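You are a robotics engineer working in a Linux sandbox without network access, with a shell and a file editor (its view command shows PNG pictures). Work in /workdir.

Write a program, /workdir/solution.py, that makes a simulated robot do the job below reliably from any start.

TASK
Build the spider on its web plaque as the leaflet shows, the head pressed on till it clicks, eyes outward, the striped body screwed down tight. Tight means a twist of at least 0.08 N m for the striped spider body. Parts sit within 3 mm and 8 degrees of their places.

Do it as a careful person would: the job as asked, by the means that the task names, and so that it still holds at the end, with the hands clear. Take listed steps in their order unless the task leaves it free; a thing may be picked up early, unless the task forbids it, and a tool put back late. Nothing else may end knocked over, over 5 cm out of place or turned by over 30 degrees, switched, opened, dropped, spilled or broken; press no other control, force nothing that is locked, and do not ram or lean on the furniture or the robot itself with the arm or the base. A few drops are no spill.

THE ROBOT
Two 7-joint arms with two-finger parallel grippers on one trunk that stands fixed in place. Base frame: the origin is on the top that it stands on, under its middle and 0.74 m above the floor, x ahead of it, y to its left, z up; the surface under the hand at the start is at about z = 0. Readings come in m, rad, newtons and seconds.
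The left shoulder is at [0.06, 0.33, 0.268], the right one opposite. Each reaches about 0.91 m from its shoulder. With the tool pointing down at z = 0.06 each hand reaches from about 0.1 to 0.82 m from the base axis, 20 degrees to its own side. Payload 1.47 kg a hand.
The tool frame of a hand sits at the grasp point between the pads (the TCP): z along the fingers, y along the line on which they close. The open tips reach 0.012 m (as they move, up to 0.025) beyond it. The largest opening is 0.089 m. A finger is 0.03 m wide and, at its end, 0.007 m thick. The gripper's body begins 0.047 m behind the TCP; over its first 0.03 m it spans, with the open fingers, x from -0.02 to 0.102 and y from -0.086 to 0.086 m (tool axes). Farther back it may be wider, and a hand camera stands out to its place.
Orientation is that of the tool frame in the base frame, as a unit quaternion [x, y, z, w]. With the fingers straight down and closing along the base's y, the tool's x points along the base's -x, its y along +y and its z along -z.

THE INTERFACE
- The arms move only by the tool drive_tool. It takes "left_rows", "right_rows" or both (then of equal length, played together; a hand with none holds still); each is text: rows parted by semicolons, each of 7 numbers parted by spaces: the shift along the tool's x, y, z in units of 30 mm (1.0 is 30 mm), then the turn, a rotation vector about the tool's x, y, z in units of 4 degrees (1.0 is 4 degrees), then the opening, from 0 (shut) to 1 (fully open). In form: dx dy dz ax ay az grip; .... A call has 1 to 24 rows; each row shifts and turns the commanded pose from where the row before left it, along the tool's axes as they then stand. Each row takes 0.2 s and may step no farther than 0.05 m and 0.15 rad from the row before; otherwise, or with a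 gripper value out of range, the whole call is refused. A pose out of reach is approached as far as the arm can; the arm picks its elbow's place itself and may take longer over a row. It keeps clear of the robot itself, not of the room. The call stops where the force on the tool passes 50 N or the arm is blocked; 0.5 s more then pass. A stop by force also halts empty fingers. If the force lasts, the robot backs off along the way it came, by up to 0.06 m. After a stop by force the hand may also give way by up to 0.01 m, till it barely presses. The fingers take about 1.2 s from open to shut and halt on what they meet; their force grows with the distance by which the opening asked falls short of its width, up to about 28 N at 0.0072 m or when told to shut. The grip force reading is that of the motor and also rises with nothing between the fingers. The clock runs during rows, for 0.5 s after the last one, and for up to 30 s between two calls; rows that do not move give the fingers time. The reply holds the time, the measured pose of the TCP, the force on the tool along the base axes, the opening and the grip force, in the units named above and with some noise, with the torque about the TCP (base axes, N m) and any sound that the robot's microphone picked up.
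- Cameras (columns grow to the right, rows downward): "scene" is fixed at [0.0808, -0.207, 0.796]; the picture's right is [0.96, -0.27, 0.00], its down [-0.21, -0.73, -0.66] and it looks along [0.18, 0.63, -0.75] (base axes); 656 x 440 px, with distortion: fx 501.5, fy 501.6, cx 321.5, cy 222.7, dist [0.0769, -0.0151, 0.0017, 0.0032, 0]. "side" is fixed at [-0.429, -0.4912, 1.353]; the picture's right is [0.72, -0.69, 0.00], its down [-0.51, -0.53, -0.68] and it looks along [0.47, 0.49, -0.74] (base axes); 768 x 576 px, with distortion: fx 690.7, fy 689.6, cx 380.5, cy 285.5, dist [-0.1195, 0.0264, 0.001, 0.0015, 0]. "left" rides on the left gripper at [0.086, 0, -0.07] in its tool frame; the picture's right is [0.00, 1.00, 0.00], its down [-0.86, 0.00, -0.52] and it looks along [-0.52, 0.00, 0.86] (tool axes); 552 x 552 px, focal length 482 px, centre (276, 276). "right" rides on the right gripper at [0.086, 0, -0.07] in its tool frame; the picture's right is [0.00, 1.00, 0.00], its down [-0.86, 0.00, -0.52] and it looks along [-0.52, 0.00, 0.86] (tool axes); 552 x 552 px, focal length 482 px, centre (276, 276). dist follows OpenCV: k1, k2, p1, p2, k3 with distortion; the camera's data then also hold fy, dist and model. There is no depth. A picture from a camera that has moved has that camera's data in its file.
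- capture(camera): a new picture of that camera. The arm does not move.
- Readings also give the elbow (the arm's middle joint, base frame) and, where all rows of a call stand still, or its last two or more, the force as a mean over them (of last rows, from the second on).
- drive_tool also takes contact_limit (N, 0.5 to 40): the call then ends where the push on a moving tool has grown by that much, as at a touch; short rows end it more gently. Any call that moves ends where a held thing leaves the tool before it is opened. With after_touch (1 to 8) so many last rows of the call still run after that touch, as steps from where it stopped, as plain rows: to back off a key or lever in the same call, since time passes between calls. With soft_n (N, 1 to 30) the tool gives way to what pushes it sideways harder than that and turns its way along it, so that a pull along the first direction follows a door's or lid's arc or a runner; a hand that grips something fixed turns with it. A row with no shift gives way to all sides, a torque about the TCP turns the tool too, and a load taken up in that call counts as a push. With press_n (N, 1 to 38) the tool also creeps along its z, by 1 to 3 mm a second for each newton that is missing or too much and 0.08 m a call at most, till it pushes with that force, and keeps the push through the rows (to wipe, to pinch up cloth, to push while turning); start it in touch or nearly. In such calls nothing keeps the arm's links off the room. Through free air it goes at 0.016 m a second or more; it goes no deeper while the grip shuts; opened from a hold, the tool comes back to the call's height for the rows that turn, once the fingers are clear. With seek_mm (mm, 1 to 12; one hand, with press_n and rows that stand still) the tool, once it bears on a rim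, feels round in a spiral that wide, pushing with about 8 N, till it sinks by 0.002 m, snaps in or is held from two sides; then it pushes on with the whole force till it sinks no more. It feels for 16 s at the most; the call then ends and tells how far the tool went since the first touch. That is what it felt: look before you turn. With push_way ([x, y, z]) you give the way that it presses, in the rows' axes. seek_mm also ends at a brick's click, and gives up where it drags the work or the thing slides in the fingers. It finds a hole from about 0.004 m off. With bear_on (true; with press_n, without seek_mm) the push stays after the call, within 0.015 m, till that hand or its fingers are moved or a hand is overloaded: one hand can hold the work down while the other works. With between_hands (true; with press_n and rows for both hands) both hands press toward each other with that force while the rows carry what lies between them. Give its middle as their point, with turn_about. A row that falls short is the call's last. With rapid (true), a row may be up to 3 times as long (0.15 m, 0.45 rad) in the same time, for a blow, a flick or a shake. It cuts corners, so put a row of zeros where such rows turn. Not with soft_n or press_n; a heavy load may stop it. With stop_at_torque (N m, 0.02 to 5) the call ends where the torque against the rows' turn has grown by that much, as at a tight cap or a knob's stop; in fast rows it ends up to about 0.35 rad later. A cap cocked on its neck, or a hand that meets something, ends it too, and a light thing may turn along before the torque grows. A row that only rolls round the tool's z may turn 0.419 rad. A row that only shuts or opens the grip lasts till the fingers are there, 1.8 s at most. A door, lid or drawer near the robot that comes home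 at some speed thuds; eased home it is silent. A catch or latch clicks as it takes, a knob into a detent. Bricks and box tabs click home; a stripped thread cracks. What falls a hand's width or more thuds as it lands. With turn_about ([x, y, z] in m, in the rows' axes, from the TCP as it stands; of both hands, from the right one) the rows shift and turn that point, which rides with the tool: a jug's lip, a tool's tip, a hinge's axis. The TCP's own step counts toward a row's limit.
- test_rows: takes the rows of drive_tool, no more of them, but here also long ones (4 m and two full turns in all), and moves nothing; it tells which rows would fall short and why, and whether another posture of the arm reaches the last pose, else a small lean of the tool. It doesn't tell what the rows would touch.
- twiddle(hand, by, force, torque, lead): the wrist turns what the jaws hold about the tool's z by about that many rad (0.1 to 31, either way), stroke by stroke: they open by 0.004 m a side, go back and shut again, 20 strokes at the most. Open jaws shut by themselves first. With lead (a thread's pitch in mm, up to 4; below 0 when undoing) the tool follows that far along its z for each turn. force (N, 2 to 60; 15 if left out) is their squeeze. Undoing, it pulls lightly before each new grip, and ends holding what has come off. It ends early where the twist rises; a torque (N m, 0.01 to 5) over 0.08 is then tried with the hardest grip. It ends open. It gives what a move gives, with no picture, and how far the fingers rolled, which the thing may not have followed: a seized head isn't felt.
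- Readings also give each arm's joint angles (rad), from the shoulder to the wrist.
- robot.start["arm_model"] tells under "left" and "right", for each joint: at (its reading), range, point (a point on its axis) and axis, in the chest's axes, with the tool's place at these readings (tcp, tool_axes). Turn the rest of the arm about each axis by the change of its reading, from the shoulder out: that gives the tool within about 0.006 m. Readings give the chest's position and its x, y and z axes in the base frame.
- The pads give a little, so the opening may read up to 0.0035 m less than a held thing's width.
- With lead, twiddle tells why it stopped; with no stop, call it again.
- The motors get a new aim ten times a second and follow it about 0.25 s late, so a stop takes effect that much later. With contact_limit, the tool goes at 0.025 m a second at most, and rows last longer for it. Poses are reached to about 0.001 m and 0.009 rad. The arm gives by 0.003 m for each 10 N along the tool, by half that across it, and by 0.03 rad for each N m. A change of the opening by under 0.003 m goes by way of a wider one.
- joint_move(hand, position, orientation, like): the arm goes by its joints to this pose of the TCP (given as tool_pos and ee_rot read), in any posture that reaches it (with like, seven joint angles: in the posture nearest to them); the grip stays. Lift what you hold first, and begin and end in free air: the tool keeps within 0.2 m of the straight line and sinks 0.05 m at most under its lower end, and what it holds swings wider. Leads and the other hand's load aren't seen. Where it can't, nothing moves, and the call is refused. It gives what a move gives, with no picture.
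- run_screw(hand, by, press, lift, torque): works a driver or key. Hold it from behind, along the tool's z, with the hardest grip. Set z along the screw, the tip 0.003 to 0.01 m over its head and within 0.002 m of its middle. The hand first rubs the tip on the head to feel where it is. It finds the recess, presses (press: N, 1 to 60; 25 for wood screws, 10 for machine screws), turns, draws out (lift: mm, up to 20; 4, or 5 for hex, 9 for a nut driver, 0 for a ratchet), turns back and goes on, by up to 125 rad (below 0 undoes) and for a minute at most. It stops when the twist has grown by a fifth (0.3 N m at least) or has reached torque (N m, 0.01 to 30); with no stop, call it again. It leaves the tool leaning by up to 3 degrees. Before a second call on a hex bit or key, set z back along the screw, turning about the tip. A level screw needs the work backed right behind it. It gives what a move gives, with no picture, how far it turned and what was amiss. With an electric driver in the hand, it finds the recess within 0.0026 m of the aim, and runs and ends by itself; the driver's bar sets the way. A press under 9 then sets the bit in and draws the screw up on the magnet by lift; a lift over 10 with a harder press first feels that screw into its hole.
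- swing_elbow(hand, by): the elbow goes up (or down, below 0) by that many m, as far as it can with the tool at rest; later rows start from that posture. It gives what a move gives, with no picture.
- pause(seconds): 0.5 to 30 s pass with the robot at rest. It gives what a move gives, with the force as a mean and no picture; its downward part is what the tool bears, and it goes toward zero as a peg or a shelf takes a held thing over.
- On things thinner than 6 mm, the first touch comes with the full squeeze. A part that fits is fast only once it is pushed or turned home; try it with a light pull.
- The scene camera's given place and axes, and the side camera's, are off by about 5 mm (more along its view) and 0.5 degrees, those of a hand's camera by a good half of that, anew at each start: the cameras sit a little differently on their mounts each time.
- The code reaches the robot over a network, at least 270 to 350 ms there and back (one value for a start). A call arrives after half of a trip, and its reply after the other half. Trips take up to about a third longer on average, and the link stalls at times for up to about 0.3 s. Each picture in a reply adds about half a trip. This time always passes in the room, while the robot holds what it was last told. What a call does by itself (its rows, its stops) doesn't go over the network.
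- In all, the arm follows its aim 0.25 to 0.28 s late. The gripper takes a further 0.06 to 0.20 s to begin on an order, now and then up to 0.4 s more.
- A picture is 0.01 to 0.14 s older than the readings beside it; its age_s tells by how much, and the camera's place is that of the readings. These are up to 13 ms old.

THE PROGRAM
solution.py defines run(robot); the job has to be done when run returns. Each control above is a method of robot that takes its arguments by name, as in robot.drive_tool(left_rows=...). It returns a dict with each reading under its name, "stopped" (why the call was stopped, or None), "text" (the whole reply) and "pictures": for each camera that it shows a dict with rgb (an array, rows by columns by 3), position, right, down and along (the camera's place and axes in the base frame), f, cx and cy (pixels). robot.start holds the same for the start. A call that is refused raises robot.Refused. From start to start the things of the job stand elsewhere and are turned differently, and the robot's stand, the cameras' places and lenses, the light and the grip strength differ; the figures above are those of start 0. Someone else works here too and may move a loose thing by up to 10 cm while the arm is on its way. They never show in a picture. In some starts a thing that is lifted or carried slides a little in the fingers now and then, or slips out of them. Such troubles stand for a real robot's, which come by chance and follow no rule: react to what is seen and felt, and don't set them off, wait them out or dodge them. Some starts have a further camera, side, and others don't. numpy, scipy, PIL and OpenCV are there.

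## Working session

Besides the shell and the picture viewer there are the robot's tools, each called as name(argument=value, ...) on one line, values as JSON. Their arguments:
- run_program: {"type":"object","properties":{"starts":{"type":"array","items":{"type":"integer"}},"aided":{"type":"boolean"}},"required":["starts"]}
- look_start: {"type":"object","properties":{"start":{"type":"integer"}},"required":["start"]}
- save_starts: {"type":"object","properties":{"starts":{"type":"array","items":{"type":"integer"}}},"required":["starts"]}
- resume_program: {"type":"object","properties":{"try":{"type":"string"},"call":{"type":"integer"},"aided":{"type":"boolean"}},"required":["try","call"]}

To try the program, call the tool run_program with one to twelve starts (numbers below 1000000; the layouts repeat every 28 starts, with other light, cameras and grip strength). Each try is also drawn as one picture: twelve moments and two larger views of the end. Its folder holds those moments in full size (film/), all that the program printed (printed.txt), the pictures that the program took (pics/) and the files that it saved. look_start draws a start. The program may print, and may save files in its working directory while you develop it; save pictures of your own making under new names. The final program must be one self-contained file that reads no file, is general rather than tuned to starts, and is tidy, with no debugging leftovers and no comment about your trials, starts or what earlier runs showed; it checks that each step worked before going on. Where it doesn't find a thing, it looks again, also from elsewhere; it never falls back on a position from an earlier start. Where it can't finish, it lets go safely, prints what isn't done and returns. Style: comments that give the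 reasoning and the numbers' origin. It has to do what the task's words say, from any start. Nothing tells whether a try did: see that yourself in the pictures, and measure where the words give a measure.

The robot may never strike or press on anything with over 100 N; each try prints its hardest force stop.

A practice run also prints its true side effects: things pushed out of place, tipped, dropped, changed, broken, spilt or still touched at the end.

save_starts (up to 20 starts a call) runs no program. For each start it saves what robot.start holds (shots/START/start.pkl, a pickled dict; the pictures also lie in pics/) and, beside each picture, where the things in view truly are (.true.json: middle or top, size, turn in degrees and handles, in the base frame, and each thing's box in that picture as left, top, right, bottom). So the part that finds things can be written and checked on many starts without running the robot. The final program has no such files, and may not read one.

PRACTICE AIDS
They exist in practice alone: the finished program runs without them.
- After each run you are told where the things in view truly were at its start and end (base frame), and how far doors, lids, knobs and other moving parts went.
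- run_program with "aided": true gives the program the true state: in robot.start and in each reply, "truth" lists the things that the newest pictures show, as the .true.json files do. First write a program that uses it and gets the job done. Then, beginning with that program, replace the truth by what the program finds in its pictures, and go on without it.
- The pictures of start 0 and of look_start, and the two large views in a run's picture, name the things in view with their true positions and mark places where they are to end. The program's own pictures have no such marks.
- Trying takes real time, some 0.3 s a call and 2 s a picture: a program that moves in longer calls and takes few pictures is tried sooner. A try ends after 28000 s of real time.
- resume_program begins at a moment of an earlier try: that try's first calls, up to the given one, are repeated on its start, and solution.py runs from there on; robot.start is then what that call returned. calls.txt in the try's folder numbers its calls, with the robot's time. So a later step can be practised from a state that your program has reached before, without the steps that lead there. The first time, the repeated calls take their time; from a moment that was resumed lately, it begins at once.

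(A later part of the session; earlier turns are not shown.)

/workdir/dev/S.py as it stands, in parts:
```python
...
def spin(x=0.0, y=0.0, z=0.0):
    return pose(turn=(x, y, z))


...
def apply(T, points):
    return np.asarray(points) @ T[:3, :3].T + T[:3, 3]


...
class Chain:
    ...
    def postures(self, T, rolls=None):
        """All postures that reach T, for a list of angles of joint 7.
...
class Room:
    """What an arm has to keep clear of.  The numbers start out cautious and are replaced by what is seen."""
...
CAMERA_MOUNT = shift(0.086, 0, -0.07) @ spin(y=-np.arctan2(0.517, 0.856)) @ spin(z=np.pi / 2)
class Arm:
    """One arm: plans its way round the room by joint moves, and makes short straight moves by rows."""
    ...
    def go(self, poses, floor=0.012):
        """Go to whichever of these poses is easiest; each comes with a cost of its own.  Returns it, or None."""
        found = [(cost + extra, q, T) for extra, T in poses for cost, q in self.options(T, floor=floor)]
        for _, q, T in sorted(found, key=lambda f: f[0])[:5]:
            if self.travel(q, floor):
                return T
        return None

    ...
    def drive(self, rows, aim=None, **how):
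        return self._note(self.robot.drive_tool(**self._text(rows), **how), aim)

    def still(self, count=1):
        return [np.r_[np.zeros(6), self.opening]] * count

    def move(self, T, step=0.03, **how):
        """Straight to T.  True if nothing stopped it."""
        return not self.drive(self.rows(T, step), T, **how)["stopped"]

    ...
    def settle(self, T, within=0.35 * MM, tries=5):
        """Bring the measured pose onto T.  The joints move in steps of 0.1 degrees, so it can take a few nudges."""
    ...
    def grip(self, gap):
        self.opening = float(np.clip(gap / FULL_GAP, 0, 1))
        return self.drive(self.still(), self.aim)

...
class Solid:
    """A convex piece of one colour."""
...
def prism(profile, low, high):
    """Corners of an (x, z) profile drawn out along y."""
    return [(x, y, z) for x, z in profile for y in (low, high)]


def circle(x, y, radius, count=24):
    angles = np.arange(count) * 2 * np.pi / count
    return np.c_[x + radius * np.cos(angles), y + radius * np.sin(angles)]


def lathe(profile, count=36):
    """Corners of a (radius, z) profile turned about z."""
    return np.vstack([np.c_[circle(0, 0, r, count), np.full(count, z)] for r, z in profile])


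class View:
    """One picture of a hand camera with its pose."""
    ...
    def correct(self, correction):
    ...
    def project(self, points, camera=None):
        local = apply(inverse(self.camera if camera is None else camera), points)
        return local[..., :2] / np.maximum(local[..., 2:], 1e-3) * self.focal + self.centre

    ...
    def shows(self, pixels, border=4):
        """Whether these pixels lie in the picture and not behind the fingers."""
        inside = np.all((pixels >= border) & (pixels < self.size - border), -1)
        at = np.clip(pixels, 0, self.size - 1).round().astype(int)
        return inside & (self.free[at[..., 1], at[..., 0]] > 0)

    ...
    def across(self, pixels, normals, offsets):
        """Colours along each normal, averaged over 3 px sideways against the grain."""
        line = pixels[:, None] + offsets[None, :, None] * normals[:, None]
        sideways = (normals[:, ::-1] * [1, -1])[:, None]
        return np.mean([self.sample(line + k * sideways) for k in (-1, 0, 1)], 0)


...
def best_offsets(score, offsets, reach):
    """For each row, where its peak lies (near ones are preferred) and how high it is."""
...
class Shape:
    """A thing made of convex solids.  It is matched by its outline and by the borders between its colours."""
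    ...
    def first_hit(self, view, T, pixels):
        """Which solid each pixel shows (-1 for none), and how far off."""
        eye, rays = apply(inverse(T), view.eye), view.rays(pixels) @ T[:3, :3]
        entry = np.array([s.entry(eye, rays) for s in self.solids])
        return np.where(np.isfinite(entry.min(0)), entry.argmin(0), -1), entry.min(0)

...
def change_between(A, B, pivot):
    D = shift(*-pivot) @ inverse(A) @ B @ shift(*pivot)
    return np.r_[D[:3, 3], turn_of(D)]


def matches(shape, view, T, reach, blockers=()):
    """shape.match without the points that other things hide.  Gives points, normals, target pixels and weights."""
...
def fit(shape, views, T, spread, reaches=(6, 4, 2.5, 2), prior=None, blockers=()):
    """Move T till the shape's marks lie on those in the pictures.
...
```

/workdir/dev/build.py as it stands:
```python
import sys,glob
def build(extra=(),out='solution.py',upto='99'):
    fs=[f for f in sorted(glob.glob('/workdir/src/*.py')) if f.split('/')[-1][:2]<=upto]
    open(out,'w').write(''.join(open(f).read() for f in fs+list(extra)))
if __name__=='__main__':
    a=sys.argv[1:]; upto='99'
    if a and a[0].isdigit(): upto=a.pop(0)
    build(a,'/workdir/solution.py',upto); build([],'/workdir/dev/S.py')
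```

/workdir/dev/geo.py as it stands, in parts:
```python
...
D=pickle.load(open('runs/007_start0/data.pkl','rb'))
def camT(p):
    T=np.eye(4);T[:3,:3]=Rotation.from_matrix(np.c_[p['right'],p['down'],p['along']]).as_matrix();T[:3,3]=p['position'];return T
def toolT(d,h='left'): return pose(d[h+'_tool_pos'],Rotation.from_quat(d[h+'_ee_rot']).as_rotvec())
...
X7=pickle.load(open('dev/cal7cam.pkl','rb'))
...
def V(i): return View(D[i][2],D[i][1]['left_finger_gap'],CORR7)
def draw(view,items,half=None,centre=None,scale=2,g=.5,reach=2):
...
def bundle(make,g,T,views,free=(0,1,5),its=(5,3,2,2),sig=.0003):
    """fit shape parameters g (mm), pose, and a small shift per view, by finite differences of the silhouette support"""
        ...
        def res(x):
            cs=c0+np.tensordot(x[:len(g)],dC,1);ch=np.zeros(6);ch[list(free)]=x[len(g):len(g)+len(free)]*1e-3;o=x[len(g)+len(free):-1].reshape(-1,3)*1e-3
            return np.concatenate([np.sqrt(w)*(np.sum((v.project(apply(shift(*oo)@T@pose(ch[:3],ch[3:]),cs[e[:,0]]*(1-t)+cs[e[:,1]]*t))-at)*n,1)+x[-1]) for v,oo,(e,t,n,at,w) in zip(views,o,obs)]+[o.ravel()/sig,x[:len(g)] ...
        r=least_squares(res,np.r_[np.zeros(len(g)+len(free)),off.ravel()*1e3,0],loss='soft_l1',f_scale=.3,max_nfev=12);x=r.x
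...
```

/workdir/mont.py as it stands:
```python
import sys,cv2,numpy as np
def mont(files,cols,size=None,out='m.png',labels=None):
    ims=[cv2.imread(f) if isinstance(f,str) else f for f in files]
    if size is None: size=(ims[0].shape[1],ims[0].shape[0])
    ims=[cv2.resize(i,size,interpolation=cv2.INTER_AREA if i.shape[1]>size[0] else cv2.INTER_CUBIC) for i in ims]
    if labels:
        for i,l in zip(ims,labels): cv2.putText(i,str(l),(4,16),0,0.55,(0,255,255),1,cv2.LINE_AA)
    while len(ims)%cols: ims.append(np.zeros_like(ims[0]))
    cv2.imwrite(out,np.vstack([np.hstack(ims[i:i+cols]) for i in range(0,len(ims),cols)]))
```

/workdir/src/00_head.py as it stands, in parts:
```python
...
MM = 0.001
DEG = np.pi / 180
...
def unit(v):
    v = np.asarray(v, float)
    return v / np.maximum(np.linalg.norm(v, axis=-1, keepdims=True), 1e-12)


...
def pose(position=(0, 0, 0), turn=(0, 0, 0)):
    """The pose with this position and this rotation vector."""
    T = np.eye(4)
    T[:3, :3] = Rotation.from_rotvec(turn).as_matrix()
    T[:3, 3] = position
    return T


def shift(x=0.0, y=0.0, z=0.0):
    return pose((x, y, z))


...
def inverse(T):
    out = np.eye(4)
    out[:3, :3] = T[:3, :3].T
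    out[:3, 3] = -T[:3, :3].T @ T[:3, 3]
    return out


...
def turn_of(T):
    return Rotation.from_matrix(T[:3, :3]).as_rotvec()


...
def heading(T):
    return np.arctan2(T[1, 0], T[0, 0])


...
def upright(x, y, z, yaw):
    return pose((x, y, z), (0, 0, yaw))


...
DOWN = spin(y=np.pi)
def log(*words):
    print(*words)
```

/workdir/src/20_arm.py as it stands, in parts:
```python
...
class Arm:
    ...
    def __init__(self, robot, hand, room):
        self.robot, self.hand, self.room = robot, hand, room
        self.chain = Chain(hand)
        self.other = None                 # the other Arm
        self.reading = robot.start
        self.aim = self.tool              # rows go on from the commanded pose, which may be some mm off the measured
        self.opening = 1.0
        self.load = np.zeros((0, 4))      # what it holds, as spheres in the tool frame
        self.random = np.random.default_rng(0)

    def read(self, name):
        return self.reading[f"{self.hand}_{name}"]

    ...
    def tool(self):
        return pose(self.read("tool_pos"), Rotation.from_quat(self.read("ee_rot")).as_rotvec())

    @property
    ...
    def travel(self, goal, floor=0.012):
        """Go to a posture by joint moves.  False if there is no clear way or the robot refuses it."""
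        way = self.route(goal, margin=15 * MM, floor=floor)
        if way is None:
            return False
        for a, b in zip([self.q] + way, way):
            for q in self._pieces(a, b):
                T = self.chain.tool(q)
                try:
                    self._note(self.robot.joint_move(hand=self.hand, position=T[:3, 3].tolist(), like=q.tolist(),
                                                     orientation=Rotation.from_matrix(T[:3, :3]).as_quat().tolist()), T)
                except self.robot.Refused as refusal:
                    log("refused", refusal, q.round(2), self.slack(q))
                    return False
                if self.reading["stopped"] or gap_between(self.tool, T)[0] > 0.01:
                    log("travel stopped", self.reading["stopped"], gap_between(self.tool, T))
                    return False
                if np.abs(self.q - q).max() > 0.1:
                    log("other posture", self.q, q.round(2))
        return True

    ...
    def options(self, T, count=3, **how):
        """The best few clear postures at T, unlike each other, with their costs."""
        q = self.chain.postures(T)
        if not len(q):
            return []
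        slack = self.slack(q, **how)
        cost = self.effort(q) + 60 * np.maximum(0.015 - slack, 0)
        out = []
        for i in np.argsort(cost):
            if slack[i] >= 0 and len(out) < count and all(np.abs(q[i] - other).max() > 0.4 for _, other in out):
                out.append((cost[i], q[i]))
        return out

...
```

View /workdir/pics/v1.png

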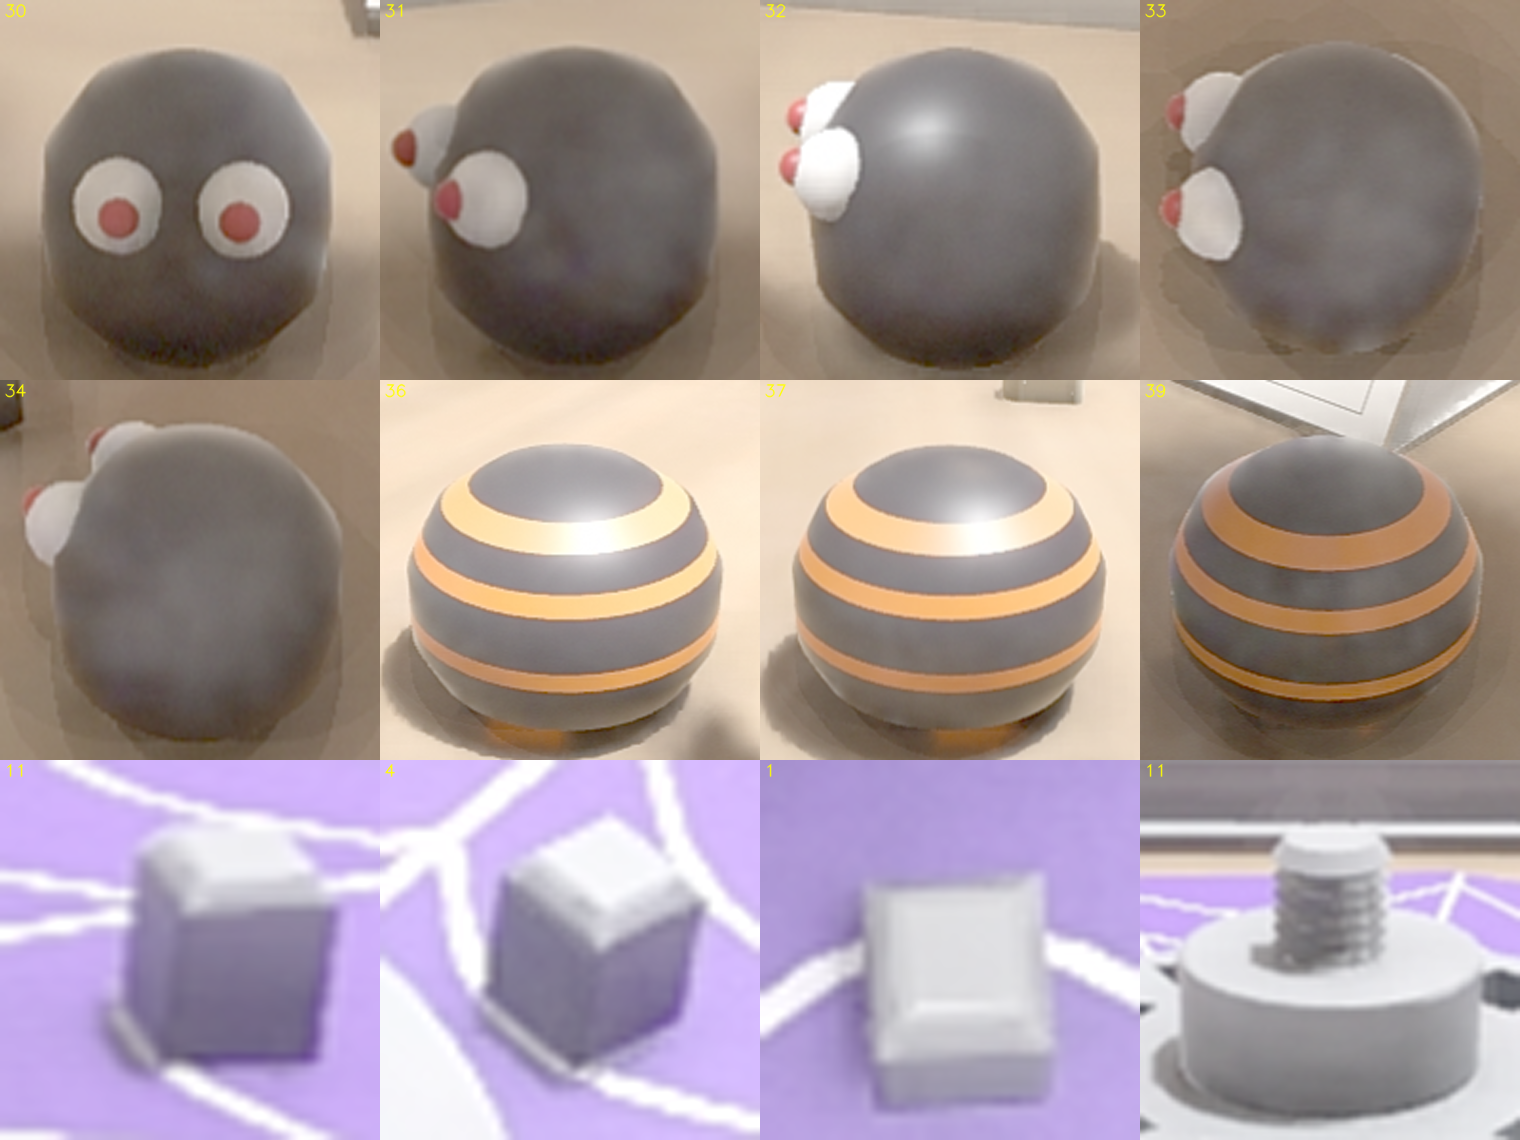

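```bash
cd /workdir && cat > dev/geo6.py <<'E'
from geo import *
def ball(c,r): return lathe([(r*np.sin(a),r*np.cos(a)) for a in np.linspace(.25,np.pi-.25,7)],14)+c
def head(g):
    g=g*MM;ex,ey,ez,er,px,py,pz,pr=g[12:]
    return Shape([Solid(lathe([(g[0],0)]+list(g[1:11].reshape(-1,2))+[(.0005,g[11])]),'dark')]+[Solid(ball([ex,s*ey,ez],er),'white') for s in(-1,1)],(0,0,.013))
g=np.array([9,12.5,3,14,8,14,15,11.5,22,6,26,27, 10.5,6,18.5,4.3,0,0,0,0.])
vs=[V(i) for i in range(30,35)];T=upright(.458,.562,0,-169*DEG)
T,q=fit(head(g),vs,T,[.003,.003,1e-4,1e-3,1e-3,.1]);print(q)
g,T,off=bundle(head,g,T,vs,its=(5,3,2,2,2))
out=[draw(v,[(head(g),shift(*o)@T)],62,scale=4) for v,o in list(zip(vs,off))[:3]]
def body(g):
    p=g.reshape(-1,2)*MM;p[0,1]=0
    cuts=[0,2,3,5,6,7,8,10];S=[]
    for k,(a,b) in enumerate(zip(cuts,cuts[1:])): S.append(Solid(lathe(p[a:b+1]),'orange' if k%2 else 'dark'))
    return Shape(S,(0,0,.021))
g=np.array([16,0,22,5,25,10.5,26,13.5,27,18,26.7,21.5,25.8,25,23.5,31,20.5,35,16,38.5,2,42.]).astype(float)
g=np.array([16,0,22,5,25.5,11,26.3,14,27,18,26.5,23,25.4,26.5,22,32.5,17,37.5,10,41,1,42.]).astype(float)
vs=[V(i) for i in range(35,40)];T=upright(.459,.098,0,0)
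T,q=fit(body(g),vs,T,[.003,.003,1e-4,1e-3,1e-3,1e-3]);print(q)
g,T,off=bundle(body,g,T,vs,free=(0,1),its=(6,5,3,2,2))
out+=[draw(v,[(body(g),shift(*o)@T)],120) for v,o in [list(zip(vs,off))[k] for k in (0,1,4)]]
mont(out,3,(480,480),'pics/v1.png')
E
python3 dev/geo6.py
```

```text
0.4758488859243929
g [ 5.72 10.38  2.37 12.44  9.57 10.82 13.26 10.45 20.08  6.54 23.94 28.02 12.05  6.17 19.42  3.76 -0.   -0.   -0.   -0.  ] bias -2.9 med 0.0 T [459.08 562.38  -0.13] -169.009680436954 off [0.14 0.11 0.06]
0.2173741743637447
g [16.93  0.   23.94  6.4  27.19 14.63 27.01 17.62 26.87 23.71 25.67 26.63 24.07 29.76 20.72 34.75 15.98 37.71 12.81 39.59  1.   42.  ] bias 0.26 med 0.15 T [459.3   99.16   0.28] 4.3046452120107494e-05 off [0.09 0.07 0.11]
```

View /workdir/pics/v1.png

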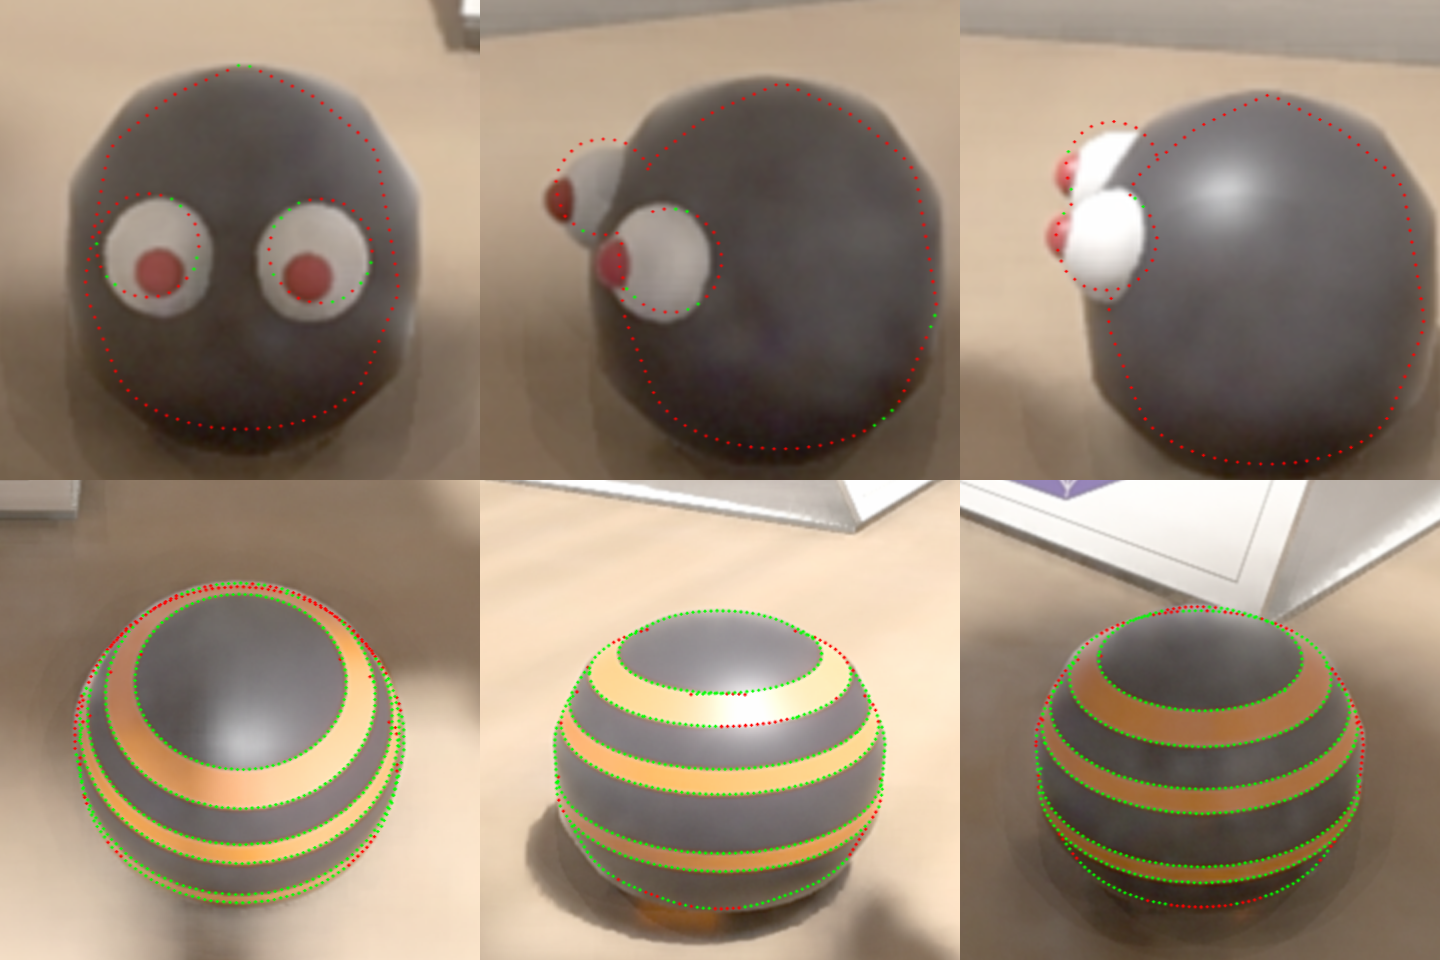

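```bash
cd /workdir && sed -i 's/\[o.ravel()\/sig,x\[:len(g)\]\*.3\]/[o.ravel()\/sig,x[:len(g)]*.3,x[-1:]*300]/' dev/geo.py && python3 dev/geo5.py && cat > dev/geo6.py <<'E'
from geo import *
def cap(c,r,az,el,cut):
    return apply(shift(*c)@spin(z=az)@spin(y=np.pi/2-el),lathe([(r*np.sin(a),r*np.cos(a)) for a in np.linspace(.25,cut,5)],16))
def head(G):
    g=G*MM;ex,ey,ez,er,az,el,cut=g[12:]
    return Shape([Solid(lathe([(g[0],0)]+list(g[1:11].reshape(-1,2))+[(.0005,g[11])]),'dark')]+[Solid(cap([ex,s*ey,ez],er,s*az*100,el*100,cut*100),'white') for s in(-1,1)],(0,0,.013))
g=np.array([10,12.5,3,14,7,13.8,16,10.5,23,5,26.3,27, 11,5,18,4.2,4.5,3,16.])
vs=[V(i) for i in range(30,35)];T=upright(.4587,.5625,0,-169*DEG)
T,q=fit(head(g),vs,T,[.003,.003,1e-4,1e-3,1e-3,.1]);print(q)
g,T,off=bundle(head,g,T,vs,its=(4,3,2,2,2),sig=.0002)
out=[draw(v,[(head(g),shift(*o)@T)],62,scale=4) for v,o in list(zip(vs,off))[:4]]
def peg(g):
    x,w,h,c,h2=g*MM
    return Shape([Solid([(x+a*k,b*k,z) for a in(-1,1) for b in (-1,1) for k,z in((w/2,.008),(w/2,h2),(w/2-c,h))],'grey')],(x,0,.012))
import S
_l=S.likeness
S.likeness=lambda rgb,c:-_l(rgb,'purple') if c=='grey' else _l(rgb,c)
W=upright(X7[0],X7[1],0,X7[3]);vs=[V(i) for i in (0,1,2,3,4,7,8,10,11)]
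g,T,off=bundle(peg,[46.5,7,17,1,16],W,vs,free=(),its=(4,3,2,2),sig=.00005)
out+=[draw(v,[(peg(g),shift(*o)@T)],24,scale=8) for v,o in [list(zip(vs,off))[k] for k in (1,2,4,8)]]
mont(out,4,(380,380),'pics/v1.png')
E
python3 dev/geo6.py
```

```text
0.6875599572462647 0.501136302947998
g [ 7.4  16.24  8.75 30.29 34.23 59.21  2.49  7.88  8.07  7.57 13.05  8.04] bias -0.0 med 0.14 T [490.63 353.19   0.16] -105.78676649285244 off [0.17 0.45 0.4 ]
0.6478057302849952 0.49297142028808594
g [ 7.59 16.56  8.67 24.2  29.47 46.4   2.72  7.69  7.91  7.54 13.03  8.  ] bias 0.0 med 0.17 T [350.81  30.86   0.05] 76.48863486345155 off [0.21 0.36 0.1 ]
0.6551235245965142
g [ 9.61 12.95  4.38 13.87 11.29 13.34 17.9   9.77 23.63  5.16 26.17 27.   10.76  5.23 18.2   4.3   4.47  4.19 14.48] bias 0.0 med 0.22 T [458.41 562.36   0.06] -169.07913267564123 off [0.03 0.23 0.41]
g [47.98  6.99 17.89  1.58 15.36] bias -0.0 med 0.31 T [353.01 330.66   0.  ] -176.3442843335673 off [0.04 0.01 0.  ]
```

View /workdir/pics/v1.png

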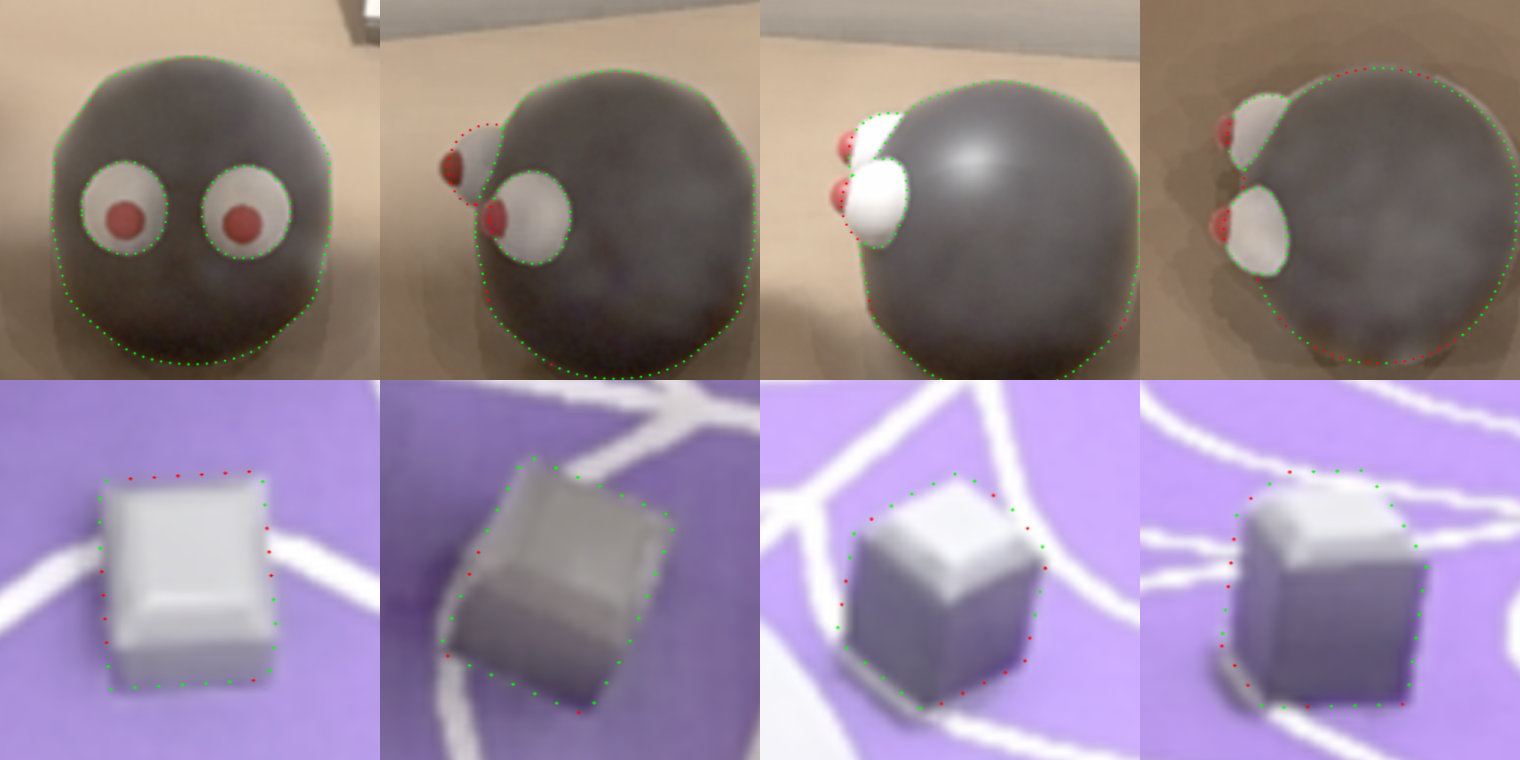

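```bash
cd /workdir
cp dev/cal7cam.pkl /tmp/cal7cam.bak; python3 dev/geo2.py | tail -28; cp /tmp/cal7cam.bak dev/cal7cam.pkl; python3 - <<'E'
import sys;sys.path.insert(0,'dev')
from geo import *
for i in range(0,40,2):
    t,r,p=D[i];d=inverse(toolT(r))@camT(p)@inverse(CAMERA_MOUNT);print(i,toolT(r)[:3,3],(toolT(r)[:3,:3]@d[:3,3])*1000,d[:3,3]*1000,turn_of(d)/DEG)
E
```

```text
[71.5  69.05 66.9  65.1  64.15 63.35 63.3  63.35 64.1  65.1  66.85 69.05 71.5 ] [1.13 1.09 1.06 1.03 1.01 1.   1.   1.   1.01 1.03 1.06 1.09 1.13]
[89.5  86.45 83.65 81.4  80.15 79.15 79.1  79.15 80.1  81.4  83.65 86.45 89.5 ] [1.13 1.09 1.06 1.03 1.01 1.   1.   1.   1.01 1.03 1.06 1.09 1.13]
tool [352.72 329.62   7.93] 183.63593564728598 [2.39 0.14 9.12] [ 0.11 -0.04 -0.05] [ 52.78  70.35  87.95 158.22] [0.79, 0.28, 0.18, 0.44, 0.25, 0.24, 0.34, 0.28, 0.18, 0.25, 0.34, 0.36]
[[ 0.02  0.48  0.01  0.    0.16  0.05  0.44 -0.14]
 [-0.   -0.17  0.05 -0.05  0.15 -0.02  0.73 -0.31]
 [ 0.03  0.05  0.1   0.01  0.15  0.09  0.98 -0.25]
 [-0.12 -0.23 -0.33  0.06  0.17  0.13  1.19  0.35]
 [-0.04  0.11  0.1   0.06  0.16  0.38  0.96 -0.59]
 [-0.01  0.1  -0.    0.06  0.16  0.26  0.74 -0.18]
 [ 0.21  0.07  0.21 -0.04  0.16  0.37  1.08 -0.29]
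 [-0.13 -0.    0.06 -0.06  0.16  0.56  0.81 -0.15]
 [ 0.04  0.02  0.01  0.04  0.14  0.19  0.57 -0.16]
 [-0.14 -0.12 -0.22  0.02  0.12  0.27  0.83  0.06]
 [ 0.07 -0.14 -0.1  -0.1   0.17  0.26  0.53  0.01]
 [ 0.1  -0.08 -0.04 -0.12  0.24  0.11  1.01 -0.19]]
cam [353.01 330.66   7.92] 183.6557156664327 [2.32 0.64 9.28] [ 0.19  0.02 -0.11] [ 52.72  70.27  87.85 158.3 ] [0.2, 0.3, 0.19, 0.19, 0.47, 0.34, 0.29, 0.26, 0.24, 0.22, 0.36, 0.25]
[[-0.03  0.06 -0.04  0.02  0.16  0.05  0.44 -0.14]
 [-0.03 -0.17 -0.06 -0.02  0.15 -0.02  0.73 -0.31]
 [ 0.08 -0.02 -0.05 -0.02  0.16  0.09  0.98 -0.25]
 [-0.02  0.01  0.19  0.02  0.16  0.13  1.19  0.35]
 [ 0.05 -0.11 -0.37 -0.01  0.18  0.38  0.96 -0.59]
 [-0.14 -0.2  -0.08  0.01  0.17  0.26  0.74 -0.18]
 [ 0.04  0.18  0.01  0.02  0.17  0.37  1.08 -0.29]
 [ 0.04 -0.    0.17 -0.02  0.16  0.56  0.81 -0.15]
 [-0.13 -0.05  0.11  0.01  0.14  0.19  0.57 -0.16]
 [-0.08  0.12 -0.08  0.02  0.12  0.27  0.83  0.06]
 [ 0.04 -0.35  0.25 -0.02  0.16  0.26  0.53  0.01]
 [-0.05 -0.23 -0.11 -0.04  0.23  0.11  1.01 -0.19]]
0 [0.39 0.33 0.11] [ 0.05  0.44 -0.14] [-0.12  0.44  0.1 ] [-0.01  0.01  0.02]
2 [0.35 0.34 0.11] [ 0.09  0.98 -0.25] [0.8  0.56 0.26] [-0.05  0.04  0.08]
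4 [0.37 0.36 0.1 ] [ 0.38  0.96 -0.59] [ 1.14 -0.15  0.33] [0.02 0.05 0.14]
6 [0.32 0.33 0.11] [ 0.37  1.08 -0.29] [ 0.2  -1.08  0.42] [ 0.1  -0.02  0.04]
8 [0.35 0.31 0.11] [ 0.19  0.57 -0.16] [-0.57 -0.19  0.16] [ 0.02 -0.13  0.1 ]
10 [0.33 0.29 0.1 ] [0.26 0.53 0.01] [-0.56  0.04  0.18] [-0.   -0.11 -0.01]
12 [0.48 0.32 0.08] [-0.02  0.76 -0.19] [0.23 0.74 0.17] [-0.09  0.03 -0.03]
14 [0.48 0.33 0.08] [-0.04  0.68 -0.38] [0.68 0.3  0.23] [-0.1   0.07  0.06]
16 [0.48 0.32 0.08] [ 0.06  1.05 -0.06] [ 1.03 -0.21  0.06] [-0.05  0.08  0.17]
18 [0.48 0.34 0.08] [ 0.08  0.91 -0.49] [1.03 0.08 0.09] [-0.01  0.11  0.04]
20 [0.32 0.06 0.07] [ 0.5   0.91 -0.05] [ 0.22 -1.    0.19] [-0.01 -0.13  0.04]
22 [0.38 0.05 0.08] [ 0.48  0.69 -0.63] [ 0.59 -0.78  0.38] [ 0.11  0.02 -0.  ]
24 [0.36 0.06 0.08] [ 0.37  1.04 -0.4 ] [ 0.93 -0.69  0.18] [0.03 0.04 0.02]
26 [0.35 0.05 0.08] [ 0.17  1.18 -0.09] [ 1.19 -0.1   0.09] [0.03 0.09 0.07]
28 [0.37 0.07 0.08] [ 0.21  0.98 -0.59] [ 1.12 -0.27  0.15] [0.04 0.13 0.1 ]
30 [0.43 0.56 0.07] [ 0.15  0.58 -0.18] [-0.17  0.53  0.3 ] [ 0.01 -0.03  0.07]
32 [0.46 0.54 0.07] [ 0.21  0.61 -0.15] [-0.4  -0.31  0.42] [0.09 0.   0.04]
34 [0.46 0.56 0.08] [ 0.5   0.72 -0.28] [-0.09 -0.87  0.3 ] [ 0.1  -0.14 -0.02]
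36 [0.44 0.13 0.08] [ 0.02  0.8  -0.44] [0.81 0.41 0.03] [-0.04  0.11  0.1 ]
38 [0.46 0.1  0.1 ] [ 0.36  1.24 -0.18] [ 1.29 -0.09  0.18] [0.01 0.09 0.01]
```

```bash
cd /workdir && cat > src/35_parts.py <<'E'


# ---------------------------------------------------------------------------------------------------------------
# The kit.  Its sizes were measured by fitting these shapes to close pictures of the hand camera.
# ---------------------------------------------------------------------------------------------------------------

KNEE_RADIUS, KNEE_WIDTH = 7.5 * MM, 13 * MM
# The plaque's frame lies under its middle, with x toward the head's peg.
WEB_Z, WEB_RADIUS, HUB_Z, HUB_RADIUS, BOSS_Z, STUD_Z = np.array([8, 94, 20, 32, 30, 40]) * MM
SOCKET_RADIUS, SOCKET_SIDE, HEAD_PEG_X, HEAD_PEG_Z = np.array([24, 8.6, 48, 17]) * MM
# As on the leaflet: the short green legs take the middle sockets, the long orange ones those in front and behind.
SOCKETS = {"short": (78, 114, -78, -114), "long": (42, 150, -42, -150)}


def leg_shape(knee, foot, colour):
    """A bent bar with a round knee.  The frame lies under the peg, with x toward the foot; arguments in mm."""
    hip, bend, knee, half = np.array([0, 16.5]), np.array([8.7, 16.5]), np.array(knee), 3.9

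    def bar(a, b):
        angles = np.arctan2(*(b - a)[::-1]) + np.linspace(-np.pi / 2, np.pi / 2, 7)
        end = half * np.c_[np.cos(angles), np.sin(angles)]
        return np.vstack([b + end, a - end])

    along = unit([foot - knee[0], -knee[1]])
    side = half * np.array([-along[1], along[0]])
    heel = foot + half / along[1]
    toe = foot - half / along[1] + 2.6 * along[0] / along[1]
    shin = [knee + side, knee - side, (heel, 0), (toe, 2.6), (toe + 0.3, 1.3), (toe - 0.7, 0)]
    peg = [(x, z) for x in (-3.8, 3.8) for z in (0, hip[1])]
    solids = [Solid(np.array(prism(p, -4, 4)) * MM, "dark") for p in (peg, bar(hip, bend), bar(bend, knee), shin)]
    solids.append(Solid(prism(circle(*knee * MM, KNEE_RADIUS), -KNEE_WIDTH / 2, KNEE_WIDTH / 2), colour))
    return Shape(solids, (knee[0] * MM, 0, knee[1] * MM))


def head_shape():
    """A ball on a flat foot; the eyes look along x."""
    skull = lathe(np.array([(9.6, 0), (13, 4.4), (13.9, 11.3), (13.3, 17.9), (9.8, 23.6), (5.2, 26.2), (.5, 27)]) * MM)
    cap = lathe([(4.3 * MM * np.sin(a), 4.3 * MM * np.cos(a)) for a in np.linspace(0.25, 1.45, 5)], 16)
    eyes = [apply(shift(10.76 * MM, s * 5.23 * MM, 18.2 * MM) @ spin(z=s * 0.45) @ spin(y=1.15), cap) for s in (-1, 1)]
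    return Shape([Solid(skull, "dark")] + [Solid(eye, "white") for eye in eyes], (0, 0, 12 * MM))


def body_shape():
    """A ball on a flat foot, dark and orange by turns."""
    rings = np.array([(16.9, 0), (23.9, 6.4), (27.1, 14.6), (27.1, 17.6), (26.9, 23.7), (25.7, 26.6), (24.1, 29.8),
                      (20.7, 34.7), (16, 37.7), (12.8, 39.6), (1, 42)]) * MM
    cuts = (0, 2, 3, 5, 6, 7, 8, 10)
    return Shape([Solid(lathe(rings[a:b + 1]), "orange" if k % 2 else "dark")
                  for k, (a, b) in enumerate(zip(cuts, cuts[1:]))], (0, 0, 19 * MM))


SHAPES = {"short": leg_shape((24.2, 29.5), 46.4, "green"), "long": leg_shape((30.2, 34.4), 59.2, "orange"),
          "head": head_shape(), "body": body_shape()}


def socket_seat(degrees):
    return spin(z=degrees * DEG) @ shift(SOCKET_RADIUS, 0, WEB_Z)


HEAD_SEAT, BODY_SEAT = shift(HEAD_PEG_X, 0, WEB_Z), shift(z=BOSS_Z)


class Web:
    """The plaque, matched by its thin white lines: twelve spokes and three rings that sag between them."""

    pivot = np.array([0, 0, WEB_Z])

    def __init__(self):
        self.hub = Shape([Solid(lathe([(r, WEB_Z), (r, z)]), "grey") for r, z in
                          ((HUB_RADIUS + MM, HUB_Z), (13 * MM, BOSS_Z), (5 * MM, STUD_Z))], self.pivot)
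        points, ahead = [], []
        for k in range(12):
            spoke = np.array([np.cos((15 + 30 * k) * DEG), np.sin((15 + 30 * k) * DEG), 0])
            for r in np.array([39, 43, 47, 58, 62, 66, 76, 80, 84]) * MM:        # between the crossings
                points.append(r * spoke)
                ahead.append((r + 0.1 * MM) * spoke)
            for r in np.array([52.8, 70.4, 88.0]) * MM:
                for t in np.linspace(-10, 10, 7) * DEG:
                    for out, u in ((points, t), (ahead, t + 0.001)):
                        out.append(apply(spin(z=30 * k * DEG + u), [r * (1 - 0.158 * np.cos(6 * u)), 0, 0]))
        self.points, self.ahead = np.array(points) + self.pivot, np.array(ahead) + self.pivot

    def match(self, view, T, reach):
        pixels = view.project(apply(T, self.points))
        normals = unit((view.project(apply(T, self.ahead)) - pixels)[:, ::-1] * [1, -1])
        keep = view.shows(pixels, 8) & (self.hub.first_hit(view, T, pixels)[0] < 0)
        offsets = np.arange(-reach - 5, reach + 5.01, 0.5)
        green = view.across(pixels[keep], normals[keep], offsets)[..., 1]
        green = ndimage.gaussian_filter1d(green, 2.0, axis=1)
        # A line is brighter than the ground 3.5 px to both of its sides.
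        ridge = np.log(green + 8) - np.log(np.maximum(np.roll(green, 7, 1), np.roll(green, -7, 1)) + 8)
        bulge = -np.gradient(np.gradient(ndimage.gaussian_filter1d(green, 2.0, axis=1), axis=1), axis=1)
        found, _ = best_offsets(np.maximum(bulge, 0) * (ndimage.maximum_filter1d(ridge, 5, axis=1) > 0.08), offsets, reach)
        strength = ridge[np.arange(len(found)), np.round((found - offsets[0]) * 2).astype(int)]
        return self.points[keep], normals[keep], found, np.clip(strength / 0.2, 0, 1) * (strength > 0.08)


WEB = Web()


def calibrate(views, plaque):
    """The camera's true place on its mount and the plaque's pose, from views of the web from several sides."""
    def unpack(x):
        return pose(x[:3], x[3:6]), upright(*x[6:])

    x = np.r_[np.zeros(6), plaque[:3, 3], heading(plaque)]
    # In each picture the web is first found on its own, wherever the faulty mount makes it seem to lie.
    seeming = [fit(WEB, [view], plaque, [.006] * 3 + [.02, .02, .05], (14, 9, 5, 3))[0] for view in views]
    for _ in range(2):
        found = [matches(WEB, view, T, 2.5) for view, T in zip(views, seeming)]

        def misses(x):
            correction, T = unpack(x)
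            return np.concatenate([np.sqrt(w) * np.sum((view.project(apply(T, p), view.given @ correction) - at) * n, 1)
                                   for view, (p, n, at, w) in zip(views, found)] + [x[:3] / 0.005, x[3:6] / 0.005])

        result = least_squares(misses, x, loss="soft_l1", f_scale=0.5, x_scale=1e-3, max_nfev=30)
        x = result.x
        correction, plaque = unpack(x)
        for view in views:
            view.correct(correction)
        seeming = [plaque] * len(views)
    return correction, plaque, float(np.median(np.abs(result.fun)))
E
python3 - <<'E'
import re
p='/workdir/src/20_arm.py';s=open(p).read()
s=s.replace('''        self.reading = robot.start
''','''        self.reading = robot.start
        self.bias = np.zeros(3)           # where the hand camera's data put the tool, less where its reading does
''')
s=s.replace('''        return pose(self.read("tool_pos"), Rotation.from_quat(self.read("ee_rot")).as_rotvec())
''','''        return pose(self.read("tool_pos") + self.bias, Rotation.from_quat(self.read("ee_rot")).as_rotvec())

    def anchor(self, seen):
        """Take the tool to be where the latest picture has it: the two differ by about 1 mm, as the posture has it."""
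        change = seen[:3, 3] - self.tool[:3, 3]
        self.bias = self.bias + change
        self.aim = shift(*change) @ self.aim
''')
s=s.replace('''orientation=Rotation.from_matrix(T[:3, :3]).as_quat().tolist()), T)''','''orientation=Rotation.from_matrix(T[:3, :3]).as_quat().tolist()),
                               shift(*self.bias) @ T)''')
s=s.replace("q = self.chain.postures(T)\n","q = self.chain.postures(shift(*-self.bias) @ T)\n")
open(p,'w').write(s)
E
python3 dev/build.py; cat > dev/t3.py <<'E'
from geo import *
for ids in ((1,5,9),(0,3,6),(1,3,5,8),(2,5,8),(1,5),range(12)):
    vs=[View(D[i][2],.089) for i in ids];t0=time.time()
    c,P,m=calibrate(vs,upright(.357,.327,0,182*DEG));print(ids,c[:3,3]*1000,turn_of(c)/DEG,P[:3,3]*1000,heading(P)/DEG,m,time.time()-t0)
E
python3 dev/t3.py
```

```text
(1, 5, 9) [2.23 0.14 9.37] [ 0.15  0.04 -0.05] [352.92 330.48  -0.75] -176.40069705955824 0.12486676910654582 0.7189822196960449
(0, 3, 6) [2.07 0.27 9.76] [0.09 0.1  0.08] [352.98 330.75  -0.94] -176.5145852537808 0.17965761879202896 0.6834063529968262
(1, 3, 5, 8) [2.23 0.6  8.57] [0.14 0.03 0.  ] [352.93 330.51   0.28] -176.44477191646376 0.17672693811573667 0.8842818737030029
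(2, 5, 8) [2.23 5.45 0.57] [0.15 0.   0.02] [352.97 330.6    9.59] -176.48059923023536 0.16252482861115514 0.574164867401123
(1, 5) [2.32 4.83 1.58] [ 0.14  0.01 -0.01] [352.91 330.47   8.35] -176.45346911827528 0.1380523930473363 0.3867533206939697
range(0, 12) [2.32 0.6  8.89] [ 0.18  0.02 -0.11] [353.   330.66  -0.12] -176.3452859448235 0.2611570726808966 2.503591537475586
```

```bash
cd /workdir && python3 - <<'E'
p='/workdir/src/35_parts.py';s=open(p).read()
s=s.replace("return pose(x[:3], x[3:6]), upright(*x[6:])","return pose(x[:3], x[3:6]), upright(x[6], x[7], 0, x[8])")
s=s.replace("plaque[:3, 3], heading(plaque)]","plaque[:2, 3], heading(plaque)]")
open(p,'w').write(s)
E
cat > dev/e_common.py <<'E'

import pickle
np.set_printoptions(precision=2,suppress=True,linewidth=170)
def look_pose(target,dist,yaw,tilt):
    C=shift(*target)@spin(z=yaw)@spin(y=-tilt)@DOWN@spin(z=np.pi/2)@shift(z=-dist)
    return C@inverse(CAMERA_MOUNT)
def six(T): return np.r_[T[:3,3]*1000,turn_of(T)/DEG]
NAMES={'short spider leg':'short','long spider leg':'long','spider head':'head','striped spider body':'body','web plaque':'plaque'}
def true_pose(t):
    k=NAMES[t['name']];x,y,_=t['centre'];T=upright(x,y,t['foot_top_z'][0],t['yaw']*DEG)
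    return T@{'short':shift(-.0225),'long':shift(-.029)}.get(k,spin(z=-np.pi/2))
GRASP={'short':shift(.0242+.005,0,.0295+.018)@DOWN,'long':shift(.0302+.005,0,.0344+.018)@DOWN,'head':shift(.002,0,.030)@spin(z=np.pi)@DOWN,'body':shift(0,0,.014+.0225)@DOWN}
FLAT=[.003,.003,.0003,.003,.003,.1]
class X:
    def __init__(s,robot,wall,leaf):
        s.robot=robot;s.room=Room(); s.room.wall=wall; s.room.leaflets=[(leaf,-1,1)]
        s.L,s.R=Arm(robot,'left',s.room),Arm(robot,'right',s.room); s.L.other,s.R.other=s.R,s.L
        s.corr=np.eye(4);s.data=[];s.placed=[]
    def look(s,tag,**info):
        p=s.robot.capture(camera='left')['pictures']['left'];v=View(p,s.L.gap,s.corr);s.L.anchor(v.tool)
        s.data.append((tag,{k:v for k,v in s.L.reading.items() if k!='pictures'},p,s.corr,info));return v
    def save(s): pickle.dump(s.data,open('data.pkl','wb'))
    def say(s,tag):
        L=s.L;r=L.reading;t=r['text'];extra=[l for l in t.split('\n') if not l.startswith(('left_','right_','chest','time'))]
        print('  ',tag,'t',r['time'],'pos',L.tool[:3,3]*1000,'F',L.force,'T',np.array(L.read('ft_torque')),'gap',round(L.gap*1000,1),L.read('finger_force'),r['stopped'],extra)
    def calib(s,P):
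        vs=[]
        for yaw,tilt in ((0,31),(-90,5),(-180,31)):
            s.L.go([(abs(d)/20,look_pose(apply(P,[0,0,.01]),.2,(yaw+d)*DEG,tilt*DEG)) for d in (0,-15,15)]);vs.append(s.look('cal'))
        s.corr,s.P,m=calibrate(vs,P);print('cal',six(s.corr),six(s.P),m)
    def pick(s,k,T):
        L=s.L;sh=SHAPES[k];L.grip({'head':.05,'body':.08}.get(k,.035))
        print('go',L.go([(0,shift(z=.05)@T@GRASP[k])]) is not None)
        v=s.look('pre '+k,T=T);T,q=fit(sh,[v],T,FLAT,(9,6,4,2.5,2));print('pre',k,six(T),q)
        L.move(shift(z=.015)@T@GRASP[k]);v=s.look('pre2 '+k,T=T);T,q=fit(sh,[v],T,FLAT);print('pre2',k,six(T),q)
        L.move(T@GRASP[k],step=.005,contact_limit=6);L.settle(T@GRASP[k]);s.say('down')
        L.grip(0);s.say('shut');H=inverse(L.tool)@T
        L.move(shift(z=.05)@L.aim);s.say('lifted')
        v=s.look('held '+k,H=H);H2=s.inhand(k,v,H);return H2
    def inhand(s,k,v,H):
        sh=SHAPES[k];T,q=fit(sh,[v],v.tool@H,[.002,.001,.002,.02,.1,.02 if k!='head' else .1]);H2=inverse(v.tool)@T
        c=change_between(H,H2,sh.pivot);print('inhand',c[:3]*1000,c[3:]/DEG,round(q,2),'vs nominal',six(GRASP[k]@H2));return H2
    def hover(s,k,H,seat,z):
        L=s.L;print('go',L.go([(0,shift(z=.05)@s.P@seat@inverse(H))]) is not None)
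        for zz in (z+.004,z):
            aim=shift(z=zz)@s.P@seat@inverse(H);L.move(aim);L.settle(aim)
            v=s.look('hover '+k,H=H,P=s.P,seat=seat);H=s.inhand(k,v,H)
            P,q=fit(WEB,[v],s.P,[.003,.003,.001,.003,.003,.03],blockers=[(SHAPES[k],v.tool@H)]+[(SHAPES[a],s.P@b) for a,b in s.placed])
            print('plaque',six(inverse(s.P)@P),round(q,2),'part vs seat',six(inverse(P@seat)@v.tool@H));s.P=P
        aim=shift(z=z)@s.P@seat@inverse(H);L.settle(aim,.2*MM);print('settled',six(inverse(s.P@seat)@L.tool@H))
        return H
    def after(s,k,H,seat):
        v=s.look('in '+k,H=H,P=s.P,seat=seat);H=s.inhand(k,v,H)
        P,q=fit(WEB,[v],s.P,[.003,.003,.001,.003,.003,.03],blockers=[(SHAPES[k],v.tool@H)]+[(SHAPES[a],s.P@b) for a,b in s.placed])
        print('plaque',six(inverse(s.P)@P),round(q,2),'part vs seat',six(inverse(P@seat)@v.tool@H));s.P=P;return H
    def release(s,k,seat,gap):
        L=s.L;L.grip(gap);s.say('open');s.look('open '+k,P=s.P,seat=seat);L.move(shift(z=.05)@L.aim,step=.01);s.say('up');s.placed.append((k,seat))
        v=s.look('done '+k,P=s.P,seat=seat);T,q=fit(SHAPES[k],[v],s.P@seat,[.002]*3+[.1]*3);print('done',six(inverse(s.P@seat)@T),q)
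E
cat > dev/e1.py <<'E'
def run(robot):
    x=X(robot,.645,.52);L=x.L
    tr=[t for t in robot.start['truth'] if t['name'] in NAMES]
    x.room.things=np.array([t['centre']+[.015] for t in tr])
    x.R.go([(0,shift(.3,-.33,.33)@DOWN)])
    get=lambda k:[true_pose(t) for t in tr if NAMES[t['name']]==k]
    try:
        x.calib(get('plaque')[0]);x.room.things=np.zeros((0,4))
        H=x.pick('head',get('head')[0]);H=x.hover('head',H,HEAD_SEAT,.012)
        L.move(shift(z=-.013)@L.aim,step=.001,contact_limit=4);x.say('touch');print(six(inverse(x.P@HEAD_SEAT)@L.tool@H))
        for f in (8,14,20):
            L.drive(L.still(6),press_n=f);x.say(f'press {f}');print(six(inverse(x.P@HEAD_SEAT)@L.tool@H))
            if 'click' in L.reading['text']: break
        x.after('head',H,HEAD_SEAT);x.release('head',HEAD_SEAT,.036)
        S=sorted(get('short'),key=lambda T:-T[0,3])
        for T,a in zip([S[1],S[2]],(114,78)):
            seat=socket_seat(a);H=x.pick('short',T);H=x.hover('short',H,seat,.015)
            L.move(shift(z=-.016)@L.aim,step=.0008,contact_limit=3);x.say('touch');print(six(inverse(x.P@seat)@L.tool@H))
            x.after('short',H,seat);x.release('short',seat,.019)
    finally: x.save()
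E
python3 dev/build.py dev/e_common.py dev/e1.py
```

```text
(no output)
```

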